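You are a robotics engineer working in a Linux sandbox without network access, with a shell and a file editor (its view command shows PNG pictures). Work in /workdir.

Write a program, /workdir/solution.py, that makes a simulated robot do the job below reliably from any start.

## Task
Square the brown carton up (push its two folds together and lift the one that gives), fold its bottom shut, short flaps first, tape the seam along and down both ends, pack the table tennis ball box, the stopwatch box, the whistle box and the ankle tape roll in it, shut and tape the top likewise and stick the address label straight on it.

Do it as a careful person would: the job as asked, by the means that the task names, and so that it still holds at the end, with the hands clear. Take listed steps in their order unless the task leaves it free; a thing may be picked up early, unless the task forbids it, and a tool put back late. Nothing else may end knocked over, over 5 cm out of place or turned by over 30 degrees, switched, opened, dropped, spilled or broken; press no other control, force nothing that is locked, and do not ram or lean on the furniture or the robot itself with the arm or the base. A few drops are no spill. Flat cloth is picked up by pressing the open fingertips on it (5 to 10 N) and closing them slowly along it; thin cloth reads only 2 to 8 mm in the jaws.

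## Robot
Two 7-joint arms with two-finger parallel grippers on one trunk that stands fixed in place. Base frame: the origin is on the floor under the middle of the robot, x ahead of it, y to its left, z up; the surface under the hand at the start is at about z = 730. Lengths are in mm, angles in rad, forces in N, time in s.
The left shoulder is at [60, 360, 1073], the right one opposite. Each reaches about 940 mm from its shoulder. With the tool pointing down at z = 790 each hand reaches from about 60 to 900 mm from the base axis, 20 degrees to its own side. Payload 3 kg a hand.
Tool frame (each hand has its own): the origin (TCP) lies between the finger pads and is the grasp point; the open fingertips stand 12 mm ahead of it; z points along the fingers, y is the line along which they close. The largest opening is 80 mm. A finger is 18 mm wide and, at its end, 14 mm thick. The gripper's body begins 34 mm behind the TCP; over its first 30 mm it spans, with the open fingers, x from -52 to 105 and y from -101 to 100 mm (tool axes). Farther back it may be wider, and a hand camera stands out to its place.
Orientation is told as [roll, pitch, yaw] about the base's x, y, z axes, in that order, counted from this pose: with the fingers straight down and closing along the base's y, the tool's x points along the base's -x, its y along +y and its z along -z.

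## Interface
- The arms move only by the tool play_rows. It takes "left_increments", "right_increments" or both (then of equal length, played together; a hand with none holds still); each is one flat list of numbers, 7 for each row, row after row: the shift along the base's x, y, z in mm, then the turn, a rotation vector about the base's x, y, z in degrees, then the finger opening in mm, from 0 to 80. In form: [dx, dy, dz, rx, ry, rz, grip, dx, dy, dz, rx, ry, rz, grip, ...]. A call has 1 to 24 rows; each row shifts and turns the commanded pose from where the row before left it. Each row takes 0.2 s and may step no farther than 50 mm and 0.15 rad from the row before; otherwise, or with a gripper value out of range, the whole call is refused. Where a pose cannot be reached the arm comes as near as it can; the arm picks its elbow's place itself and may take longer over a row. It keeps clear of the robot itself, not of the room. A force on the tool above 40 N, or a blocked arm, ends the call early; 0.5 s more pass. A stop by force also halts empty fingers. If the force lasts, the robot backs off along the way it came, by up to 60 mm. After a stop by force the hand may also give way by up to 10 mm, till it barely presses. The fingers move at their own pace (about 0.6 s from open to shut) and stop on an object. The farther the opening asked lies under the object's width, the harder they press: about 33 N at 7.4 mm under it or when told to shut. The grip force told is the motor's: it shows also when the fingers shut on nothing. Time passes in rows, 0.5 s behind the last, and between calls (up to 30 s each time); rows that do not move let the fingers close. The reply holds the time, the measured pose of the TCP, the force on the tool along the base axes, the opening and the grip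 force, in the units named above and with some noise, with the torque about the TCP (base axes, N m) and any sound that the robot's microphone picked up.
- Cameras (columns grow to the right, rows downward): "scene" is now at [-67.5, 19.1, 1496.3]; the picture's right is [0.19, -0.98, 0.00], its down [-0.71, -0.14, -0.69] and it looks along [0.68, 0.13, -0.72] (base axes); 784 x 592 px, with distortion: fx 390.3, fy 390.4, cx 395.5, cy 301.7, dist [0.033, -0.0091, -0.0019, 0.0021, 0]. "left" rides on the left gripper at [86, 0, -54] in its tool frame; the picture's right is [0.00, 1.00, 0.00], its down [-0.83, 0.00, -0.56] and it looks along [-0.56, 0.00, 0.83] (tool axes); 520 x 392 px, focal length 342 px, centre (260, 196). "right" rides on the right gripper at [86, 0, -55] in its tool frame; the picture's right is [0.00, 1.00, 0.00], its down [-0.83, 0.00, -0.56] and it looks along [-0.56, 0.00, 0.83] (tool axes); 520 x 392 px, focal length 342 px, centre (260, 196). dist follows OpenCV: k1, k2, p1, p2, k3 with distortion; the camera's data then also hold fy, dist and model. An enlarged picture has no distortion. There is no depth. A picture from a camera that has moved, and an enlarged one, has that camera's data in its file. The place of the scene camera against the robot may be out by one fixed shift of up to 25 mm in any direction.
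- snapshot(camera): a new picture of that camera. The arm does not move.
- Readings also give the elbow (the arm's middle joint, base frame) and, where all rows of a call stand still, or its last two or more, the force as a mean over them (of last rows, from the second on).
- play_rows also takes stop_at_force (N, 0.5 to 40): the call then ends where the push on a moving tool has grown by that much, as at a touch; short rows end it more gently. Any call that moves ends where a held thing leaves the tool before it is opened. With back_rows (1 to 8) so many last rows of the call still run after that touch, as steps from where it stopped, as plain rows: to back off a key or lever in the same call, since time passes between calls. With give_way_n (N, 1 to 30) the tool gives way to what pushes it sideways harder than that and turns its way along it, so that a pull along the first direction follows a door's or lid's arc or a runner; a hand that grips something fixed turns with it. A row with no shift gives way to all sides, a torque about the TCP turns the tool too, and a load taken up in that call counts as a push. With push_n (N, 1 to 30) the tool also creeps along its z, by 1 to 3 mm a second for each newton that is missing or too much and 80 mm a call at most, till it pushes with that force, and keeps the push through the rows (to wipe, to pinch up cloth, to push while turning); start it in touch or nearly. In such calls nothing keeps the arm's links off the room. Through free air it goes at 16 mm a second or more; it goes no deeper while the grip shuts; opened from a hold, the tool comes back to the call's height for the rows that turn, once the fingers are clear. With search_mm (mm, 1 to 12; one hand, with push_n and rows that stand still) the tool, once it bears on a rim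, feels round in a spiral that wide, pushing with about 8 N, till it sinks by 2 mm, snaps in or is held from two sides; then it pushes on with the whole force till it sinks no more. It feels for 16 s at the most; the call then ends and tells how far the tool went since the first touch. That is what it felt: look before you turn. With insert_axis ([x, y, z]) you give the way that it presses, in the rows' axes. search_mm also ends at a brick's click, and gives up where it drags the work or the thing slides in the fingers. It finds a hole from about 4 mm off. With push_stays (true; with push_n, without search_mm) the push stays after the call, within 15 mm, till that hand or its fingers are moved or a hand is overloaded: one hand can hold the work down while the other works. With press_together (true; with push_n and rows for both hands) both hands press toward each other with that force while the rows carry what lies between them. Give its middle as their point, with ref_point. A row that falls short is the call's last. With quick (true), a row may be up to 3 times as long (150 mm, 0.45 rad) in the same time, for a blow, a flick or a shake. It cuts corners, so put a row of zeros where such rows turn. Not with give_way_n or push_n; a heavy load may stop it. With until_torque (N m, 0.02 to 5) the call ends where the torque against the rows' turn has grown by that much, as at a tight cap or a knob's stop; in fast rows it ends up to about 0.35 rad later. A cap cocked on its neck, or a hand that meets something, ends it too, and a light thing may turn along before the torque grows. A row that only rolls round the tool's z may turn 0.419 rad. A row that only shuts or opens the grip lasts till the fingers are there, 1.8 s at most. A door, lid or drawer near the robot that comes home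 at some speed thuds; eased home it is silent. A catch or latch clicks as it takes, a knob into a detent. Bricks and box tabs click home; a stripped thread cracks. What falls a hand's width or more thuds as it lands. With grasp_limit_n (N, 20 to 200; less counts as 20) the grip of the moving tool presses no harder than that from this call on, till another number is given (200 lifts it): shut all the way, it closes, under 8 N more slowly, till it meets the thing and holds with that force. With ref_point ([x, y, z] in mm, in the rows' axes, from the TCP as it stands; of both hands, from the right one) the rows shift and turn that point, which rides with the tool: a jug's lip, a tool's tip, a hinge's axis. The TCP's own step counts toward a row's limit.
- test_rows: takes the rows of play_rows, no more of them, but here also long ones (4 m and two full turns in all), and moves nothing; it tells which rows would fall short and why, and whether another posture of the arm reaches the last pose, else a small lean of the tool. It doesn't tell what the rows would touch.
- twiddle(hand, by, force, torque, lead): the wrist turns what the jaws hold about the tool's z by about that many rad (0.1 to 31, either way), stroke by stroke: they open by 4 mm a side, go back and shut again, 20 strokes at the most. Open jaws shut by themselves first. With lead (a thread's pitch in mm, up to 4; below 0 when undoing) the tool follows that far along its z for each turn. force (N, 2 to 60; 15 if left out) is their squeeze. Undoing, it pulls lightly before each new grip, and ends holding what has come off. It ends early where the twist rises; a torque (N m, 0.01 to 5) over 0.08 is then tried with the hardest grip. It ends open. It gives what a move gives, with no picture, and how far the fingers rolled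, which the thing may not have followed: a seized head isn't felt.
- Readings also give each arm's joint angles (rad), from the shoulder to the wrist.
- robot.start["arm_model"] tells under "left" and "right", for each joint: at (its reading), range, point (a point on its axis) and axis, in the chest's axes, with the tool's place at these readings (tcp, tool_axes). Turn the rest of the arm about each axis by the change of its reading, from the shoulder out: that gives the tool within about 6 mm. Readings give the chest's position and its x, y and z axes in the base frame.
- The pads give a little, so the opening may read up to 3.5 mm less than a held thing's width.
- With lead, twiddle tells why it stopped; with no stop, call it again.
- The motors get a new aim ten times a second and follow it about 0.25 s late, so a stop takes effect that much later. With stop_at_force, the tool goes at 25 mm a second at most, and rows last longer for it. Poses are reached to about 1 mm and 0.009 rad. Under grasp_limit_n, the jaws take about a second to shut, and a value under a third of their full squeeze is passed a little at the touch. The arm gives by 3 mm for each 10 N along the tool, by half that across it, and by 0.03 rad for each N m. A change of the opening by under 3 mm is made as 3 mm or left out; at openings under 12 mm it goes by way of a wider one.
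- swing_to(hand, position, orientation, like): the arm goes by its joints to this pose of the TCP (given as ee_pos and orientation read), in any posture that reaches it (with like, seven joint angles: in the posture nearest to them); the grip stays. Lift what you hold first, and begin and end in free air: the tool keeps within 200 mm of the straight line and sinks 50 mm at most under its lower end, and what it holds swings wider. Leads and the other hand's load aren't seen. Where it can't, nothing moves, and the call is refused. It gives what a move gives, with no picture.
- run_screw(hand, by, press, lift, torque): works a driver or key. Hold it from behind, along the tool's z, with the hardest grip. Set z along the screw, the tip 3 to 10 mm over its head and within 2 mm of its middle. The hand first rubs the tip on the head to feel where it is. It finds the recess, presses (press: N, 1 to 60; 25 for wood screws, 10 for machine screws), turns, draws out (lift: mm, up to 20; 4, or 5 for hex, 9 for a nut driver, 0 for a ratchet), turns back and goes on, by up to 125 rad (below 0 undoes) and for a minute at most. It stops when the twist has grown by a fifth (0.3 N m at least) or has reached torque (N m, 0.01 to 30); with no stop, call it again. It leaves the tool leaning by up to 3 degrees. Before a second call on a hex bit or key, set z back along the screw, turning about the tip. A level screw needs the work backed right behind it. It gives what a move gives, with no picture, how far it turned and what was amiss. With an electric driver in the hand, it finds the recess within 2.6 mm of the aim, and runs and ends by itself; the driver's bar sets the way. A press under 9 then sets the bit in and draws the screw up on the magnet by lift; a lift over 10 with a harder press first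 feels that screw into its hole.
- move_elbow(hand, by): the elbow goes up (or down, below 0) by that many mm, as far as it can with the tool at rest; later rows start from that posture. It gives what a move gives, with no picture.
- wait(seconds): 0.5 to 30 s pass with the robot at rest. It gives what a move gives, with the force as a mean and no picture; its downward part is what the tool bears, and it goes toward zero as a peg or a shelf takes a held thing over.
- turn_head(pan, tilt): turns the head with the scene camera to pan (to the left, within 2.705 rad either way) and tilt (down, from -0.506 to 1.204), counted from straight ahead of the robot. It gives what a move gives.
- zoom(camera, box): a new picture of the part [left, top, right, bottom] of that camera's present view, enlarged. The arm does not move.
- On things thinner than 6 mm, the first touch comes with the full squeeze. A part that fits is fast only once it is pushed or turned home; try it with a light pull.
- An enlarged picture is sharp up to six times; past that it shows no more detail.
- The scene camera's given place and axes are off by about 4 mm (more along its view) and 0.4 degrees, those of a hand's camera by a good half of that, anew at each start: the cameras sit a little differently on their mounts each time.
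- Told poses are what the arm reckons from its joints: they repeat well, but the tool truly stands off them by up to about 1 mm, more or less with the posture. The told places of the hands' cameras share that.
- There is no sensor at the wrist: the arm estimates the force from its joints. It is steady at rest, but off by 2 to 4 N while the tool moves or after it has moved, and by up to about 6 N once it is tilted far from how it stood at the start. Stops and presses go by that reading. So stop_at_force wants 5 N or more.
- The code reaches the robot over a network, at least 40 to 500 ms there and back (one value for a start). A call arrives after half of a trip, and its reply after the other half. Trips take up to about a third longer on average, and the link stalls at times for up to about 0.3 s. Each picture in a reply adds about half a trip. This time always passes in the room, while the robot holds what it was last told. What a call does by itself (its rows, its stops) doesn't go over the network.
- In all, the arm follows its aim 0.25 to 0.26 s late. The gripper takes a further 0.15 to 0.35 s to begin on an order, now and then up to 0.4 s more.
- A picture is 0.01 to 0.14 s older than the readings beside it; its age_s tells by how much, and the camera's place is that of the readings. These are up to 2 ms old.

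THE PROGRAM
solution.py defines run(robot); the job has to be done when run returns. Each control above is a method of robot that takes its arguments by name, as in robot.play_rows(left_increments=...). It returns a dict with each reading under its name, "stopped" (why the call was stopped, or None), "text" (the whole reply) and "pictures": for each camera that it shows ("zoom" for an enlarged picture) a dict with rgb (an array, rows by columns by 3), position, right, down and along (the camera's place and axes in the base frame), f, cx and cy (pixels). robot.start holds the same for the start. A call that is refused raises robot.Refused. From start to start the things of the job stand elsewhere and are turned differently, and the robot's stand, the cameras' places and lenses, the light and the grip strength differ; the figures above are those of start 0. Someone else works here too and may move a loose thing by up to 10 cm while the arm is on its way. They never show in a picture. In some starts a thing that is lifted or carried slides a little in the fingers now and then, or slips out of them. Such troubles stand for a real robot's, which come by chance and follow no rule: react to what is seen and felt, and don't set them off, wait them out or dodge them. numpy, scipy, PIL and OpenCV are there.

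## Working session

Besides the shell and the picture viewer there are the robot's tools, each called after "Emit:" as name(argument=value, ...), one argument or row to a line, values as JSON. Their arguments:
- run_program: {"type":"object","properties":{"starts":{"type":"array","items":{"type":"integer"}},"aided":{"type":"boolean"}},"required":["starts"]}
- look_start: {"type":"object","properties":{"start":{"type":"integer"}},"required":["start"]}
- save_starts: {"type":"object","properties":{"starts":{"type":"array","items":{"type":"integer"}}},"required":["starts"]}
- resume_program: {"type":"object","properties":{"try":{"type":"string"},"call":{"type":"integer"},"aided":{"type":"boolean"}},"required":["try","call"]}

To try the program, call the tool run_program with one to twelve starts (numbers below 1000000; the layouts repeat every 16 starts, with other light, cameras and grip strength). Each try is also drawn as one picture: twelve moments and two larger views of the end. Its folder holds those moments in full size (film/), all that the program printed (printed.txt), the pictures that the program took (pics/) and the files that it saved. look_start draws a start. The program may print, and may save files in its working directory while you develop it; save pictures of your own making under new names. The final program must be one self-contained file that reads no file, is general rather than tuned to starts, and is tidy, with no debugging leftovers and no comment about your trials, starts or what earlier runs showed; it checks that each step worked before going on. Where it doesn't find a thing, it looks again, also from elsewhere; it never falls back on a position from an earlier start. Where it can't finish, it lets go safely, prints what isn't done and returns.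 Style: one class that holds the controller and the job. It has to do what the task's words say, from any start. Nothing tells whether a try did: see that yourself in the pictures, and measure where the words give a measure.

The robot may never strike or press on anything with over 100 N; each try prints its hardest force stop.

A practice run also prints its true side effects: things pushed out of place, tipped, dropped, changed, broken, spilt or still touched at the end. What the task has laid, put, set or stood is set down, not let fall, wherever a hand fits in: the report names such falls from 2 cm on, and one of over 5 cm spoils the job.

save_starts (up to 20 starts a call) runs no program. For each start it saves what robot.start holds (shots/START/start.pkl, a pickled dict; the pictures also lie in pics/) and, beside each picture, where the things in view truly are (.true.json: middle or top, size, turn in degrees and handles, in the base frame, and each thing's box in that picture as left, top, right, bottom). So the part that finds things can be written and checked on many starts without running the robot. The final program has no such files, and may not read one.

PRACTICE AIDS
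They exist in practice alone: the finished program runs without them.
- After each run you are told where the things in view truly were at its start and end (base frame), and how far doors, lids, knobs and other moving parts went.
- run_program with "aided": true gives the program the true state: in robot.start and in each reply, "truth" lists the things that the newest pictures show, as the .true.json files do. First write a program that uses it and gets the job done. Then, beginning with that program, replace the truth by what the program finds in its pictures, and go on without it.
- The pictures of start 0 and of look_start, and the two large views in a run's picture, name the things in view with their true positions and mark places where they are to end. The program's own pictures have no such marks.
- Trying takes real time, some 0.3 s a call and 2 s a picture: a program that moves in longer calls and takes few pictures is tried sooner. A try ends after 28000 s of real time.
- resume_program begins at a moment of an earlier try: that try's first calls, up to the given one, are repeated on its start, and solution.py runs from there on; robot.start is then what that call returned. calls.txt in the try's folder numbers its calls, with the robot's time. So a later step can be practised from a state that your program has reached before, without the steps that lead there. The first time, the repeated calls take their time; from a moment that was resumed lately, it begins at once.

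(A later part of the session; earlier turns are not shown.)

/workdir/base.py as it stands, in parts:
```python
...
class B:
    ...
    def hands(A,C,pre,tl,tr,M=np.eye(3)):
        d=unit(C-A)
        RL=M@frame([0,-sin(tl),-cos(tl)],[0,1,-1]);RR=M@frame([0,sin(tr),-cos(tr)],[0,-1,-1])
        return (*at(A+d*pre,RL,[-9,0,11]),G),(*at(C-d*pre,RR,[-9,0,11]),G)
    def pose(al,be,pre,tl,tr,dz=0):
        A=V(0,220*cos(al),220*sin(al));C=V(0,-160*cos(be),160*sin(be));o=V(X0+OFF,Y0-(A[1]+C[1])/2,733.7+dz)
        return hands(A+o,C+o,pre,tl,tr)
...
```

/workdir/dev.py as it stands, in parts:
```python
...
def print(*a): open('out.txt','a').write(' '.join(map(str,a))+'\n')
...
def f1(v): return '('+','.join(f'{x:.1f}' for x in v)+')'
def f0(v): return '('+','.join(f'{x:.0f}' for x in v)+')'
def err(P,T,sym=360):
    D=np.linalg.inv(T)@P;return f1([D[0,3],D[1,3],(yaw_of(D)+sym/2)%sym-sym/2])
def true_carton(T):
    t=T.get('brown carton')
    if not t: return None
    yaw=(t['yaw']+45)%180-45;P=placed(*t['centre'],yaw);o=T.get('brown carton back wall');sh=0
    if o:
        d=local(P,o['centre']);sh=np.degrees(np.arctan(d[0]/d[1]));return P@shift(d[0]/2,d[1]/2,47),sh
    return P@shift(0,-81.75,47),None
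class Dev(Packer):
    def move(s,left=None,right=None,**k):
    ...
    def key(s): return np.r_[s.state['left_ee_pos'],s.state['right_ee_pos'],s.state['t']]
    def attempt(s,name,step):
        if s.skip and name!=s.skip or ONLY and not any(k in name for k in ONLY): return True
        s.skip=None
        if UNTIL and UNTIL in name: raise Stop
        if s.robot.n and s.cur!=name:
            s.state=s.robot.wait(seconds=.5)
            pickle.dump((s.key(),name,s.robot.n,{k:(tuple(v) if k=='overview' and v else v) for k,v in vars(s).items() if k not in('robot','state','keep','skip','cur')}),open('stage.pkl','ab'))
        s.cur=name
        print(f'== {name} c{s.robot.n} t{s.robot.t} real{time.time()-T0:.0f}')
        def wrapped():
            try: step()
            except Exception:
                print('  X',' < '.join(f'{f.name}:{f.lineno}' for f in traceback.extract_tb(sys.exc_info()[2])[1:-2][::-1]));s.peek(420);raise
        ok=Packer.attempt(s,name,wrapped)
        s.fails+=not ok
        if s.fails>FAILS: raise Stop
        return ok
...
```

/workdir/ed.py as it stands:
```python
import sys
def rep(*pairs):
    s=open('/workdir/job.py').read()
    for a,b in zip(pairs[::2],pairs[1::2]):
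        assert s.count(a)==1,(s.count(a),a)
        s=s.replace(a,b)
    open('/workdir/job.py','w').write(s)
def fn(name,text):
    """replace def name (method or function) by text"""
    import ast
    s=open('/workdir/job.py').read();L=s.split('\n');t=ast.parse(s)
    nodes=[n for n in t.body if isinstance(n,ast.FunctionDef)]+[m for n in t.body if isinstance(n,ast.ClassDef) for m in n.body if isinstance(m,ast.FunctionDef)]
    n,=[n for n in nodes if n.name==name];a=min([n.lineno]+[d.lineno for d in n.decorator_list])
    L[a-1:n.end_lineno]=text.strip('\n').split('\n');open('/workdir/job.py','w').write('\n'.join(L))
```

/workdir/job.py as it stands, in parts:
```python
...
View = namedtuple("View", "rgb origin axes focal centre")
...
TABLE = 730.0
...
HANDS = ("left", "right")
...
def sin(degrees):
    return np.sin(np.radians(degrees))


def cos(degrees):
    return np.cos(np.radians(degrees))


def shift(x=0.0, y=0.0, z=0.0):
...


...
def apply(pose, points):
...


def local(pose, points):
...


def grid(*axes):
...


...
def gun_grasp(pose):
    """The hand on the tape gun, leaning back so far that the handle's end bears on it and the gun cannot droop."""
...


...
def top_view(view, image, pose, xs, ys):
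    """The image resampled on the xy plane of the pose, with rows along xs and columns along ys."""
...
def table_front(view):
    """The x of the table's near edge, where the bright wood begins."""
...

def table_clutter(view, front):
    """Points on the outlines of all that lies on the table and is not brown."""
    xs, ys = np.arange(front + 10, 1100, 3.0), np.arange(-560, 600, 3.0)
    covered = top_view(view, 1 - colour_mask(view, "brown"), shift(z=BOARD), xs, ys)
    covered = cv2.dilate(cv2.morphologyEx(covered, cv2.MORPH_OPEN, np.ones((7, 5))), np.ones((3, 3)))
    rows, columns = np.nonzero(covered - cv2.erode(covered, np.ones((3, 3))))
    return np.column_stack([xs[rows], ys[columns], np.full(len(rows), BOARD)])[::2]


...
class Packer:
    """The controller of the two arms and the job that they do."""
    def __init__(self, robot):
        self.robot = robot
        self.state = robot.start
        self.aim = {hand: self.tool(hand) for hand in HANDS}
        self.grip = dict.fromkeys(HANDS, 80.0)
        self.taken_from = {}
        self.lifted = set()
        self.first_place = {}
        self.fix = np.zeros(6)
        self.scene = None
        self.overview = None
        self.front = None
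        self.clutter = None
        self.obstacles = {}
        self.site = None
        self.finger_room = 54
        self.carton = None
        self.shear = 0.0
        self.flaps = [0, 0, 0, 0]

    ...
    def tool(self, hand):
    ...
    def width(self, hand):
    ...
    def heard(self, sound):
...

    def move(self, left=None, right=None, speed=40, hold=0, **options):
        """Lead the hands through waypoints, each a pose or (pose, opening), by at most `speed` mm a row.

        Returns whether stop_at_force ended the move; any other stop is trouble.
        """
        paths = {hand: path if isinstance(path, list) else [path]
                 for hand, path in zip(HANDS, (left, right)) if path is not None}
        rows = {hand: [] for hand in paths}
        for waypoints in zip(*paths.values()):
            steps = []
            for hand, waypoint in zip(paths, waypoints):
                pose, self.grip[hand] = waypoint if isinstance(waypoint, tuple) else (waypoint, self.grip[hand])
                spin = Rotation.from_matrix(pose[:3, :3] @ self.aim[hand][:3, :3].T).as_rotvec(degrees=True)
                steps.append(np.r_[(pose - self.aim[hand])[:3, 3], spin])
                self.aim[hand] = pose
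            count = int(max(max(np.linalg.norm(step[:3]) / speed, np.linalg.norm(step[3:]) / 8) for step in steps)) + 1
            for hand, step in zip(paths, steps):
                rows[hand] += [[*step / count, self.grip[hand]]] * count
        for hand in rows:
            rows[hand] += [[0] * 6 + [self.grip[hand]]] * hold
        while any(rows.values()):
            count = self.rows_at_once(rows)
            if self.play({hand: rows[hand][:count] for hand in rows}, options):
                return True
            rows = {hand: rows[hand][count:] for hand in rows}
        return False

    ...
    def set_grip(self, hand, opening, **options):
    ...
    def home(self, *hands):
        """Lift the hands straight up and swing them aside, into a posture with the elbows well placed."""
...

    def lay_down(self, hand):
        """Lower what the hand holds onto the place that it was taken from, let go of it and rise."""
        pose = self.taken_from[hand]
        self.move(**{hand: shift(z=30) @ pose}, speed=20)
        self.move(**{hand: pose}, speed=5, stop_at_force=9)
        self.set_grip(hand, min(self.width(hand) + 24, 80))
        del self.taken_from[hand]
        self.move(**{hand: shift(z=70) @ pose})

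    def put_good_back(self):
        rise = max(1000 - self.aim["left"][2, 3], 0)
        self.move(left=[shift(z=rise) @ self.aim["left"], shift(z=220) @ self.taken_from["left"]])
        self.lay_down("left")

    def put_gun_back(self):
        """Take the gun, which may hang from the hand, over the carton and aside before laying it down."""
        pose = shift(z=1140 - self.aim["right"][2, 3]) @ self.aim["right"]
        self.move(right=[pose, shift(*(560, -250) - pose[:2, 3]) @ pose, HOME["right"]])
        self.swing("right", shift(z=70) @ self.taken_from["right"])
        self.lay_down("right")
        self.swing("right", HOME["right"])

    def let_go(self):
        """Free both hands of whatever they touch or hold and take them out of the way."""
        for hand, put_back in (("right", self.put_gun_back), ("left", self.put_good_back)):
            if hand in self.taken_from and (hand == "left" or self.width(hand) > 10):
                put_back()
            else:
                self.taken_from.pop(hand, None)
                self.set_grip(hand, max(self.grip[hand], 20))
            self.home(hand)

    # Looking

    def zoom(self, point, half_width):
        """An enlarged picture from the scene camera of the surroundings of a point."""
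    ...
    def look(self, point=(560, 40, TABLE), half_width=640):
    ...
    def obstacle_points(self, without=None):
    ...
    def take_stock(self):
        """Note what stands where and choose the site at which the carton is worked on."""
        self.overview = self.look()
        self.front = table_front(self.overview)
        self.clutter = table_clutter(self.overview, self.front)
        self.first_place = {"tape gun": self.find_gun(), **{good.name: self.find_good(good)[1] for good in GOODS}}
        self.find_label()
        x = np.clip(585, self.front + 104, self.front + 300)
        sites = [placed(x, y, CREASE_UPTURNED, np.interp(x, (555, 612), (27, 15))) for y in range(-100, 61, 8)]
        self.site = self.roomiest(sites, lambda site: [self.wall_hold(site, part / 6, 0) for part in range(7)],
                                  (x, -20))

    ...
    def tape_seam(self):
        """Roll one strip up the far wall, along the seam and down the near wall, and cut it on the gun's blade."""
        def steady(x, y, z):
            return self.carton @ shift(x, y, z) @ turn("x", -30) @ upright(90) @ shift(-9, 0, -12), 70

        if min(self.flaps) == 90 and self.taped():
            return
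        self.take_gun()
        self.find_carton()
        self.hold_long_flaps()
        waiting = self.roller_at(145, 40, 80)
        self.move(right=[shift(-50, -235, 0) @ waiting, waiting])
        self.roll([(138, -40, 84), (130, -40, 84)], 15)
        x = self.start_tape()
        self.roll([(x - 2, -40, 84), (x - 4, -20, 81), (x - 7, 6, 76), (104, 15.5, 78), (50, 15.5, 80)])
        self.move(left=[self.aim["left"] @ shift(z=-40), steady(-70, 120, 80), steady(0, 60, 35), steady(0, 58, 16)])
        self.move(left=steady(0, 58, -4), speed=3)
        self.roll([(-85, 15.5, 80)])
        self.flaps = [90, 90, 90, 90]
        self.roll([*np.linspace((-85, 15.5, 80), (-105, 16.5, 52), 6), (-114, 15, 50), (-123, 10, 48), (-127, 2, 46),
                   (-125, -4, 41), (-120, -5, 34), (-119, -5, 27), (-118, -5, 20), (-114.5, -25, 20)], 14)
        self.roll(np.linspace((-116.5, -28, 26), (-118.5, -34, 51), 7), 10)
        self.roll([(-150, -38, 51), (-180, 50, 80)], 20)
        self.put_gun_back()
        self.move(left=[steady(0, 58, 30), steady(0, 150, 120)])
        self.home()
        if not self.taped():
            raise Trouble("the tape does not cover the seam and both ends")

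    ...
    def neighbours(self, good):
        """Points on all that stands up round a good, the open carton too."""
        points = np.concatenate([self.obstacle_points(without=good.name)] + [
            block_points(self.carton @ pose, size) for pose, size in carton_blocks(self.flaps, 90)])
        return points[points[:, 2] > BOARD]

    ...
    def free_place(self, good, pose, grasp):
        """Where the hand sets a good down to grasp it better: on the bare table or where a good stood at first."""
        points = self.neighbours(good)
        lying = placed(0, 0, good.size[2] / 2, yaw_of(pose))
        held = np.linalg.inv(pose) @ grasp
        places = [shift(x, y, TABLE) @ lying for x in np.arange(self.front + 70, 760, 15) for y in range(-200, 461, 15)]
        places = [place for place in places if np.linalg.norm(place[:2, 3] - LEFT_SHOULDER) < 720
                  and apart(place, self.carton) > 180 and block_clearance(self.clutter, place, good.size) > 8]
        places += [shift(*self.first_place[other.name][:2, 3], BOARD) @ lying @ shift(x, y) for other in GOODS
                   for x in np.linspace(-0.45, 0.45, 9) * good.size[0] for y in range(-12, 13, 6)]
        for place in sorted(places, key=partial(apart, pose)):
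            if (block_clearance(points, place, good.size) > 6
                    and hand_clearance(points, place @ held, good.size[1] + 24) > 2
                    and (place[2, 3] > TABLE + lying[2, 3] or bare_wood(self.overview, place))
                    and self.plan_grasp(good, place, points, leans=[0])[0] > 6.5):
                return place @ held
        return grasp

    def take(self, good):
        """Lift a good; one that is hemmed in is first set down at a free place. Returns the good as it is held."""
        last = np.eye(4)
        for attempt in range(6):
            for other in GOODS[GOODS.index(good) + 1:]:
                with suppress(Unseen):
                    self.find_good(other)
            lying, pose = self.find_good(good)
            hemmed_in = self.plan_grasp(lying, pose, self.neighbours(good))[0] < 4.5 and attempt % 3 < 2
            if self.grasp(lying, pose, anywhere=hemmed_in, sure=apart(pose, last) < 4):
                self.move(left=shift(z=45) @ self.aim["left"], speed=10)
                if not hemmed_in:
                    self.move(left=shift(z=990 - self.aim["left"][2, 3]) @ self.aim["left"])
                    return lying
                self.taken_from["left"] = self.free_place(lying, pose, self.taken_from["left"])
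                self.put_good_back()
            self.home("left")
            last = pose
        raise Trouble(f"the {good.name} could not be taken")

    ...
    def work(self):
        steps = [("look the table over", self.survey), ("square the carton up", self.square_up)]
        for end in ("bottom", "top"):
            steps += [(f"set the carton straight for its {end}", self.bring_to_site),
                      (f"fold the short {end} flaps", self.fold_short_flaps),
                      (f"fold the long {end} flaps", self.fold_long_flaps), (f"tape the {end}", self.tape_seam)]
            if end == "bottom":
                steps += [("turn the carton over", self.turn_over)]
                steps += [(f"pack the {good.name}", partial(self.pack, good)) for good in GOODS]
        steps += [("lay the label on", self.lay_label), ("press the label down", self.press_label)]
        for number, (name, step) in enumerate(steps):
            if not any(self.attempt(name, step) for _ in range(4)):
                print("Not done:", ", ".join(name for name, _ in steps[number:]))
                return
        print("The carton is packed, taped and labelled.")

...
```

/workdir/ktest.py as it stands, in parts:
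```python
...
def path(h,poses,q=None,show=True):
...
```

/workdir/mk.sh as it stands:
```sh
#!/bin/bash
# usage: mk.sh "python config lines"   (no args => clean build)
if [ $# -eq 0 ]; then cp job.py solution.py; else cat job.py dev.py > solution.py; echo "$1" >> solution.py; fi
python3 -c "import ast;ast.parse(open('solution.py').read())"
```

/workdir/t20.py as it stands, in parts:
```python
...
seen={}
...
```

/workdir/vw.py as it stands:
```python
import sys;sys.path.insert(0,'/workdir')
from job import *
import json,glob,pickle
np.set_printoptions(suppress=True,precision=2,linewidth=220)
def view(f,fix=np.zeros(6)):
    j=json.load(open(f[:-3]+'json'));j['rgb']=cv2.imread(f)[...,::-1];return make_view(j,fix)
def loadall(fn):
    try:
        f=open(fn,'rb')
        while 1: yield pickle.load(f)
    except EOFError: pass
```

```bash
cd /workdir && python3 - <<'E'
from ed import *
rep('''def table_clutter(view, front):''','''def table_side(view, front):
    """The y of the table's left edge, where the warm wood meets the grey wall."""
    ys = np.arange(520, 760, 2.0)
    picture = np.log(top_view(view, view.rgb, shift(z=TABLE), np.arange(front + 10, 700, 4.0), ys) + np.float32(5))
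    warmth = np.percentile(picture[..., 0] - picture[..., 2], 75, axis=0)
    return ys[np.argmax(warmth[:-4] - warmth[4:]) + 2]


def table_clutter(view, front):''',
'''        self.front = None
''','''        self.front = None
        self.wall = None
''',
'''        self.front = table_front(self.overview)
''','''        self.front = table_front(self.overview)
        self.wall = table_side(self.overview, self.front)
''',
'''        """Points on all that stands up round a good, the open carton too."""
        points = np.concatenate([self.obstacle_points(without=good.name)] + [''',
'''        """Points on all that stands up round a good, the wall and the open carton too."""
        wall = grid(range(200, 900, 20), [self.wall - 10], range(750, 1100, 20))
        points = np.concatenate([wall, self.obstacle_points(without=good.name)] + [''',
'''        places = [shift(x, y, TABLE) @ lying for x in np.arange(self.front + 70, 760, 15) for y in range(-200, 461, 15)]
''','''        places = [shift(x, y, TABLE) @ lying
                  for x in np.arange(self.front + 70, 760, 15) for y in np.arange(-200, self.wall - 190, 15)]
''',
'''                self.taken_from["left"] = self.free_place(lying, pose, self.taken_from["left"])
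                self.put_good_back()
''','''                self.put_down(self.free_place(lying, pose, self.taken_from["left"]))
''')
fn('lay_down','''
    def lay_down(self, hand, pose):
        """Lower the hand to the pose, let go of what it holds and rise."""
        self.move(**{hand: shift(z=30) @ pose}, speed=20)
        self.move(**{hand: pose}, speed=5, stop_at_force=9)
        self.set_grip(hand, min(self.width(hand) + 24, 80))
        del self.taken_from[hand]
        self.move(**{hand: shift(z=70) @ pose})
''')
fn('put_good_back','''
    def put_down(self, pose):
        """Carry what the left hand holds high over the other things and lay it down with the hand at the pose."""
        rise = max(1000 - self.aim["left"][2, 3], 0)
        self.move(left=[shift(z=rise) @ self.aim["left"], shift(z=220) @ pose], speed=20)
        self.lay_down("left", pose)
''')
rep('''        self.lay_down("right")
''','''        self.lay_down("right", self.taken_from["right"])
''')
fn('let_go','''
    def let_go(self):
        """Free both hands of whatever they touch or hold and take them out of the way."""
        for hand in HANDS[::-1]:
            if hand == "left" and hand in self.taken_from:
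                self.put_down(self.taken_from[hand])
            elif hand in self.taken_from and self.width(hand) > 10:
                self.put_gun_back()
            else:
                self.taken_from.pop(hand, None)
                self.set_grip(hand, max(self.grip[hand], 20))
            self.home(hand)
''')
rep('''            if not any(self.attempt(name, step) for _ in range(4)):''','''            if not self.persist(name, step):''')
fn('attempt','''
    def persist(self, name, step):
        """Try a step up to four times, each time with empty hands. Returns whether it worked."""
        for _ in range(4):
            if self.attempt(name, step):
                return True
            if not any(self.attempt("take the hands away", self.let_go) for _ in range(3)) and self.taken_from:
                break
        return False

    def attempt(self, name, step):
        try:
            step()
        except (Trouble, self.robot.Refused) as trouble:
            print(f"Could not {name}: {trouble}")
            return False
        return True
''')
s=open('dev.py').read()
s=s.replace('''    def attempt(s,name,step):
''','''    def attempt(s,name,step):
        if 'hands away' in name: return Packer.attempt(s,name,step)
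''')
open('dev.py','w').write(s)
E
cat >> t20.py <<'E'
print();print([(s%16,table_side(View(*seen[s]['overview']),seen[s]['front']).item()) for s in sorted(seen,key=lambda s:s%16)])
E
python3 t20.py | tail -1
for d in runs/07[01]_*; do echo -n "${d: -2}: "; grep -E "R tape_seam" $d/out.txt | awk '{n=split($2,a,":"); L[NR]=a[2]; S[NR]=$8" "$10} END{for(i=1;i<=NR;i++) if(L[i+1]-L[i]==2 && L[i]-L[i-1]==2) printf "%s >> %s >> %s || ",S[i-1],S[i],S[i+1]; print ""}'; done
```

```text
[(0, 576.0), (1, 626.0), (2, 576.0), (3, 628.0), (4, 614.0), (5, 576.0), (6, 676.0), (6, 676.0), (7, 628.0), (7, 628.0), (8, 574.0), (8, 574.0), (9, 574.0), (9, 574.0), (10, 622.0), (10, 626.0), (11, 624.0), (11, 626.0), (12, 576.0), (12, 578.0), (13, 574.0), (14, 626.0), (15, 616.0), (15, 580.0)]
48: (-0,2,5) 22.0 >> (-11,-3,-5) 22.7 >> (-6,-3,-3) 22.5 || (0,0,5) 22.0 >> (-11,-4,-4) 22.7 >> (-6,-3,-4) 22.7 || 
49: (0,4,1) 21.8 >> (-11,-2,-6) 22.6 >> (-5,1,-8) 22.6 || (-1,4,0) 21.8 >> (-11,-1,-8) 22.6 >> (-5,1,-9) 22.6 || 
50: (5,2,4) 22.1 >> (-4,-3,-3) 23.5 >> (-1,0,-4) 22.8 || (7,2,4) 22.1 >> (-3,-0,-3) 23.2 >> (-0,-1,-6) 22.8 || 
51: (-2,2,8) 22.0 >> (-8,-1,-4) 24.1 >> (-3,2,-4) 23.4 || (0,3,9) 22.0 >> (-7,-0,-4) 24.1 >> (-4,3,-2) 23.4 || 
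52: (-1,2,8) 22.1 >> (-12,-4,-0) 22.6 >> (-8,-4,-3) 22.4 || 
53: (0,1,5) 22.0 >> (-10,-2,-4) 23.1 >> (-3,0,-6) 22.9 || (1,1,7) 22.0 >> (-8,-4,-4) 23.2 >> (-3,-1,-4) 23.0 || 
55: (5,-0,12) 22.0 >> (-1,-2,2) 24.5 >> (2,-1,-1) 24.1 || (5,-0,12) 22.0 >> (-1,-1,2) 24.1 >> (4,0,1) 23.8 || 
60: (-0,1,8) 22.0 >> (-10,-0,-2) 23.5 >> (-7,-1,-2) 23.2 || (0,2,9) 22.0 >> (-8,-0,-3) 22.9 >> (-4,1,-4) 22.6 || 
52: (-1,2,7) 22.1 >> (-10,-3,-1) 23.1 >> (-7,-4,-2) 22.6 || (-1,2,9) 22.1 >> (-11,-2,-2) 22.9 >> (-9,-2,-1) 22.6 || 
54: (4,1,6) 22.0 >> (-8,-2,-5) 22.5 >> (-3,-2,-5) 22.2 || (3,2,4) 22.0 >> (-7,-1,-5) 22.6 >> (-5,-2,-6) 22.2 || 
56: (2,-2,5) 21.9 >> (-3,-5,-4) 24.3 >> (1,-2,-6) 24.0 || (3,-1,6) 21.9 >> (-3,-3,-4) 23.7 >> (2,-4,-5) 23.7 || 
57: (2,0,4) 21.8 >> (-11,-3,-3) 22.6 >> (-8,-4,-3) 22.2 || (1,2,5) 21.8 >> (-12,-3,-2) 22.6 >> (-6,-2,-0) 22.2 || 
58: (4,-0,9) 22.1 >> (-2,0,4) 26.2 >> (-3,-1,9) 30.8 || (1,1,9) 22.1 >> (-4,-2,-1) 24.2 >> (-1,-1,-2) 24.2 || (2,-0,10) 22.1 >> (-4,-2,-2) 23.7 >> (-1,-2,-2) 23.7 || 
59: (-0,2,9) 21.9 >> (-7,-2,-3) 23.5 >> (-3,-2,-2) 23.1 || (1,2,8) 21.9 >> (-7,-2,-2) 23.0 >> (-3,-2,-3) 23.0 || 
63: (-4,3,6) 22.0 >> (-13,-3,-0) 22.8 >> (-12,-3,-2) 22.4 || (-2,2,10) 22.0 >> (-13,-4,1) 23.1 >> (-12,-3,-3) 22.4 || 
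71: (4,1,10) 22.1 >> (-2,-1,-4) 24.4 >> (2,1,-5) 24.1 || (3,1,7) 22.1 >> (-3,-0,-3) 23.9 >> (2,1,-4) 23.9 || 
```

```bash
cd /workdir && cat > x1.py <<'E'
def roll(s,path,speed=8):
    if not(len(path)>9): return Packer.roll(s,path,speed)
    for p in path[3:]:
        Packer.roll(s,[p],speed);s.look(apply(s.carton,(-120,0,40)),260)
        g=s.robot.now.get('red tape gun');c=true_carton(s.robot.now);c=c[0] if c else s.carton
        if g:
            h,m=local(c,g['handles'][0]),local(c,g['centre']);d=m-h;a=np.degrees(np.arctan2(d[2],d[0]))-10.4
            r=m[[0,2]]+141*np.array([cos(a),sin(a)])-51*np.array([-sin(a),cos(a)])
            G=s.tool('right')@np.linalg.inv(gun_grasp(np.eye(4)))
            print('  G',f0(p),'rigid',f1(local(c,apply(G,(234,-34,0)))),'true',f0([*r,-a]),'w',s.width('right'),'F',f0(s.state['right_force']),'rip'*s.heard('rip'),'snap'*s.heard('snap'),'c',err(c,s.carton))
Dev.roll=roll
UNTIL='turn the';FAILS=0
E
./mk.sh "$(cat x1.py)"
```

```text
(no output)
```

Emit:
run_program(
  starts=[58,101],
  aided=true,
)

```text
start 58: the program ran to its end; ended at 332 s after 172 calls; force stops 0; side effects: none; picture: runs/073_start58/film.png
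truly, at the start (base frame, mm): brown carton middle [700.0, 93.0, 732.0], turned -103.0 degrees; table tennis ball box middle [608.0, 467.0, 761.0], turned -4.0 degrees; brown carton inside top [657.0, 102.0, 813.0], turned -103.0 degrees; stopwatch box middle [648.0, 384.0, 755.0], turned -4.0 degrees; whistle box middle [538.0, 397.0, 754.0], turned -4.0 degrees; ankle tape roll middle [563.0, 321.0, 759.0], turned -4.0 degrees; address label middle [797.0, 303.0, 805.0], turned -68.0 degrees; brown carton back bottom flap middle [576.0, -43.0, 741.0], turned to 0.0 degrees (shut 90.0, open 0.0); brown carton back wall middle [665.0, -63.0, 741.0], turned to 178.0 degrees (shut 90.0, open 0.0); brown carton right bottom flap middle [573.0, -74.0, 735.0], turned to -0.0 degrees (shut 90.0, open 0.0); brown carton back top flap middle [754.0, -83.0, 741.0], turned to 0.0 degrees (shut 90.0, open 0.0); brown carton front bottom flap middle [611.0, 113.0, 732.0], turned to 0.0 degrees (shut 90.0, open 0.0); brown carton left bottom flap middle [621.0, 141.0, 738.0], turned to 0.0 degrees (shut 90.0, open 0.0); brown carton left wall middle [707.0, 122.0, 738.0], turned to 2.0 degrees (shut 90.0, open 0.0); brown carton front top flap middle [789.0, 73.0, 732.0], turned to 0.0 degrees (shut 90.0, open 0.0); brown carton left top flap middle [792.0, 103.0, 738.0], turned to 0.0 degrees (shut 90.0, open 0.0)
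truly, at the end (base frame, mm): brown carton middle [554.0, 49.0, 861.0], turned -159.0 degrees; table tennis ball box middle [608.0, 467.0, 761.0], turned -4.0 degrees; brown carton inside top [583.0, -27.0, 906.0], turned -159.0 degrees; stopwatch box middle [648.0, 384.0, 755.0], turned -4.0 degrees; whistle box middle [538.0, 397.0, 754.0], turned -4.0 degrees; ankle tape roll middle [563.0, 321.0, 759.0], turned -4.0 degrees; address label middle [797.0, 303.0, 805.0], turned -68.0 degrees; brown carton right bottom flap middle [517.0, -53.0, 908.0], turned to 90.0 degrees (shut 90.0, open 0.0); brown carton right wall middle [480.0, -68.0, 861.0], turned to 90.1 degrees (shut 90.0, open 0.0); brown carton back bottom flap middle [599.0, -65.0, 912.0], turned to 90.2 degrees (shut 90.0, open 0.0); brown carton back wall middle [614.0, -103.0, 861.0], turned to 89.9 degrees (shut 90.0, open 0.0); brown carton front bottom flap middle [568.0, 11.0, 912.0], turned to 90.3 degrees (shut 90.0, open 0.0); gear board middle [603.0, 392.0, 735.0], turned -4.0 degrees; red tape gun middle [665.0, -378.0, 769.0], turned 10.0 degrees; brown carton right top flap middle [479.0, -68.0, 774.0], turned to -0.0 degrees (shut 90.0, open 0.0); tape gun board middle [669.0, -383.0, 735.0], turned -81.0 degrees
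truly, parts that move: brown carton back bottom flap turns from 90 (shut) to 0 (open) degrees: 0 at the start, -4.2 to 90.3 on the way, 90.2 at the end; brown carton back wall turns from 90 (shut) to 0 (open) degrees: 178 at the start, 45 to 178 on the way, 89.9 at the end; brown carton right bottom flap turns from 90 (shut) to 0 (open) degrees: -0 at the start, -0 to 122.3 on the way, 90 at the end; brown carton back top flap turns from 90 (shut) to 0 (open) degrees: 0 at the start, 0 to 3.7 on the way, 1.2 at the end; brown carton front bottom flap turns from 90 (shut) to 0 (open) degrees: 0 at the start, -0.5 to 90.3 on the way, 90.3 at the end; brown carton left bottom flap turns from 90 (shut) to 0 (open) degrees: 0 at the start, 0 to 122.1 on the way, 90 at the end; brown carton left wall turns from 90 (shut) to 0 (open) degrees: 2 at the start, 2 to 135 on the way, 90.1 at the end; brown carton front top flap turns from 90 (shut) to 0 (open) degrees: 0 at the start, -0.1 to 1.4 on the way, 0.9 at the end

start 101: the program ran to its end; ended at 354 s after 171 calls; force stops 0; side effects: none; picture: runs/073_start101/film.png
truly, at the start (base frame, mm): table tennis ball box middle [633.0, 260.0, 761.0], turned -90.0 degrees; brown carton inside top [563.0, 5.0, 813.0], turned -90.0 degrees; stopwatch box middle [553.0, 215.0, 755.0], turned -90.0 degrees; whistle box middle [558.0, 325.0, 754.0], turned -90.0 degrees; ankle tape roll middle [484.0, 295.0, 759.0], turned -90.0 degrees; address label middle [747.0, 245.0, 805.0], turned -90.0 degrees; brown carton back bottom flap middle [517.0, -155.0, 741.0], turned to 0.0 degrees (shut 90.0, open 0.0); brown carton front bottom flap middle [517.0, 5.0, 732.0], turned to 0.0 degrees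 (shut 90.0, open 0.0); brown carton left bottom flap middle [521.0, 35.0, 738.0], turned to 0.0 degrees (shut 90.0, open 0.0); brown carton back wall middle [608.0, -155.0, 741.0], turned to 178.0 degrees (shut 90.0, open 0.0); brown carton left wall middle [608.0, 35.0, 738.0], turned to 2.0 degrees (shut 90.0, open 0.0); blue plug middle [713.0, 436.0, 737.0], turned 90.0 degrees; yellow plug middle [713.0, 464.0, 737.0], turned 90.0 degrees; blue plug middle [713.0, 404.0, 737.0], turned 90.0 degrees; yellow plug middle [713.0, 496.0, 737.0], turned 90.0 degrees; gear board middle [558.0, 260.0, 735.0], turned -90.0 degrees
truly, at the end (base frame, mm): brown carton middle [551.0, 27.0, 861.0], turned -156.0 degrees; table tennis ball box middle [633.0, 260.0, 761.0], turned -90.0 degrees; brown carton inside top [584.0, -47.0, 906.0], turned -156.0 degrees; stopwatch box middle [553.0, 215.0, 755.0], turned -90.0 degrees; whistle box middle [558.0, 325.0, 754.0], turned -90.0 degrees; ankle tape roll middle [484.0, 295.0, 759.0], turned -90.0 degrees; address label middle [747.0, 245.0, 805.0], turned -90.0 degrees; brown carton right bottom flap middle [520.0, -76.0, 908.0], turned to 90.0 degrees (shut 90.0, open 0.0); brown carton right wall middle [483.0, -93.0, 861.0], turned to 90.0 degrees (shut 90.0, open 0.0); brown carton back bottom flap middle [602.0, -85.0, 912.0], turned to 90.2 degrees (shut 90.0, open 0.0); brown carton back wall middle [618.0, -122.0, 861.0], turned to 90.0 degrees (shut 90.0, open 0.0); red tape gun middle [614.0, -385.0, 769.0], turned 1.0 degrees; gear board middle [558.0, 260.0, 735.0], turned -90.0 degrees; brown carton front bottom flap middle [568.0, -10.0, 912.0], turned to 90.3 degrees (shut 90.0, open 0.0); tape gun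 board middle [618.0, -390.0, 735.0], turned -90.0 degrees; brown carton right top flap middle [483.0, -93.0, 774.0], turned to -0.0 degrees (shut 90.0, open 0.0)
truly, parts that move: brown carton back bottom flap turns from 90 (shut) to 0 (open) degrees: 0 at the start, -4.7 to 90.3 on the way, 90.2 at the end; brown carton front bottom flap turns from 90 (shut) to 0 (open) degrees: 0 at the start, -0.9 to 90.3 on the way, 90.3 at the end; brown carton left bottom flap turns from 90 (shut) to 0 (open) degrees: 0 at the start, 0 to 121.7 on the way, 90 at the end; brown carton back wall turns from 90 (shut) to 0 (open) degrees: 178 at the start, 45 to 178 on the way, 90 at the end; brown carton left wall turns from 90 (shut) to 0 (open) degrees: 2 at the start, 2 to 135 on the way, 90 at the end; brown carton back top flap turns from 90 (shut) to 0 (open) degrees: 0 at the start, 0 to 4 on the way, 1.3 at the end; brown carton front top flap turns from 90 (shut) to 0 (open) degrees: 0 at the start, -0.2 to 2 on the way, 1.1 at the end; brown carton left top flap turns from 90 (shut) to 0 (open) degrees: 0 at the start, 0 to 0 on the way, 0 at the end
```

```bash
cd /workdir && for d in runs/073_*; do echo $d; grep -E "^  G|taped|Could" $d/out.txt | head -30; done
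```

```text
runs/073_start101
  G (-97,16,63) rigid (-94.6,1.7,19.1) true (-92,18,62) w 22.0 F (-1,-2,5) rip  c (-1.4,-1.2,0.1)
  G (-101,16,58) rigid (-98.7,2.3,18.9) true (-96,17,57) w 22.0 F (-4,-3,6)   c (-1.4,-1.2,0.1)
  G (-105,16,52) rigid (-102.8,2.6,18.5) true (-102,17,52) w 22.0 F (-2,-2,3)   c (-1.4,-1.2,0.1)
  G (-114,15,50) rigid (-111.2,2.3,18.2) true (-108,17,49) w 22.0 F (-2,-3,4)   c (-1.4,-1.2,0.1)
  G (-123,10,48) rigid (-126.2,2.2,8.0) true (-123,8,49) w 22.0 F (-5,-2,1)   c (-1.4,-1.2,0.1)
  G (-127,2,46) rigid (-128.0,2.8,1.1) true (-127,1,47) w 22.0 F (-3,-1,-1)   c (-1.4,-1.2,0.1)
  G (-125,-4,41) rigid (-127.0,2.8,-5.7) true (-126,-8,42) w 22.0 F (-4,-3,-2)   c (-1.4,-1.2,0.1)
  G (-120,-5,34) rigid (-124.1,2.8,-8.4) true (-126,-13,37) w 22.4 F (-6,-3,-1) rip  c (-1.4,-1.2,0.1)
  G (-119,-5,27) rigid (-122.3,3.2,-8.4) true (-126,-17,31) w 22.8 F (-8,-4,-2) rip  c (-1.4,-1.2,0.1)
  G (-118,-5,20) rigid (-122.3,2.9,-8.0) true (-127,-19,25) w 23.2 F (-8,-5,0)   c (-0.3,-1.2,0.1)
  G (-114,-25,20) rigid (-120.9,3.7,-30.5) true (-128,-44,27) w 23.6 F (-11,-7,-1) rip  c (-0.3,-1.2,0.1)
    L taped:1070 c168 (667,-12,954) e (-0.3,-0.9,0.9) F (1,2,-2) w 69.5 ey 281 q (0.2,0.7,0.5,1.5,-0.4,1.1,-2.0) 
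  taped 1.0
  taped 1.0
  taped 1.0
runs/073_start58
  G (-97,16,63) rigid (-94.1,1.6,19.2) true (-92,17,62) w 22.1 F (1,0,4)   c (-2.1,-1.8,-0.4)
  G (-101,16,58) rigid (-97.6,1.7,18.7) true (-96,17,57) w 22.1 F (1,-0,4) rip  c (-2.1,-1.8,-0.4)
  G (-105,16,52) rigid (-102.5,0.9,18.5) true (-101,18,51) w 22.1 F (-0,-0,4)   c (-2.1,-1.8,-0.4)
  G (-114,15,50) rigid (-111.4,1.6,18.1) true (-109,17,49) w 22.1 F (-1,-1,5)   c (-2.1,-1.8,-0.4)
  G (-123,10,48) rigid (-124.6,1.8,9.8) true (-123,9,49) w 22.1 F (-1,-1,2)   c (-2.1,-1.8,-0.4)
  G (-127,2,46) rigid (-127.5,1.7,1.4) true (-128,-1,47) w 22.1 F (-1,-2,-2)   c (-2.1,-1.8,-0.4)
  G (-125,-4,41) rigid (-125.2,1.4,-4.0) true (-126,-8,42) w 22.3 F (-2,-1,-1)   c (-2.1,-1.8,-0.4)
  G (-120,-5,34) rigid (-120.8,1.3,-5.1) true (-127,-14,38) w 23.0 F (-1,-0,-3)   c (-2.1,-1.8,-0.4)
  G (-119,-5,27) rigid (-118.6,1.3,-4.3) true (-126,-18,32) w 23.7 F (-2,-1,-2)   c (-2.1,-1.8,-0.4)
  G (-118,-5,20) rigid (-118.9,1.7,-5.6) true (-126,-22,26) w 23.9 F (-0,-0,-1)   c (-2.1,-1.8,-0.4)
  G (-114,-25,20) rigid (-116.7,3.1,-27.4) true (-126,-47,28) w 24.4 F (-2,-3,-2) rip  c (-2.1,-1.8,-0.4)
    L taped:1070 c169 (667,5,954) e (-0.6,0.1,0.5) F (1,2,0) w 70.2 ey 287 q (0.1,0.7,0.5,1.5,-0.3,1.1,-2.1) 
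  taped 1.0
  taped 1.0
  taped 1.0
```

```bash
cd /workdir && grep -A1 -E "^  ! .*left the tool" runs/*/out.txt | grep -E "^runs.*out.txt-" | sed -E 's#runs/##; s#/out.txt- +# #; s/ e \(.*//' | head -30
```

```text
055_start22 L take:1053 c171 (626,336,827)
059_start20/out.txt-Could not take the hands away: stopped (right hand): the held thing left the tool; the commanded pose is now the measured one
059_start22 L take:1069 c180 (615,371,823)
059_start31 R home:519 c145 (431,-331,886)
061_start25 L take:1087 c209 (536,212,991)
061_start25 L stick_label:1200 c405 (555,-19,912)
061_start31 R home:529 c347 (430,-332,896)
064_start25 L take:1106 c161 (536,183,957)
066_start38 L set_down:1148 c200 (570,127,981)
067_start46 L take_label:1265 c420 (732,275,843)
069_start46 L take:1167 c212 (539,408,977)
069_start46 L take:1167 c233 (540,410,941)
069_start47 L take:1165 c216 (465,304,823)
070_start51 L take:1167 c236 (537,278,939)
070_start51 L take:1167 c289 (535,404,958)
```

```bash
cd /workdir && python3 - <<'E'
from ed import *
rep('(-114, 15, 50), (-123, 10, 48), (-127, 2, 46),','(-121, 15.5, 50), (-127, 9, 48), (-128, 2, 46),',
'speed=40, hold=0','speed=30, hold=0')
E
awk 'length>120' job.py; ./mk.sh "FAILS=4"
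```

```text
(no output)
```

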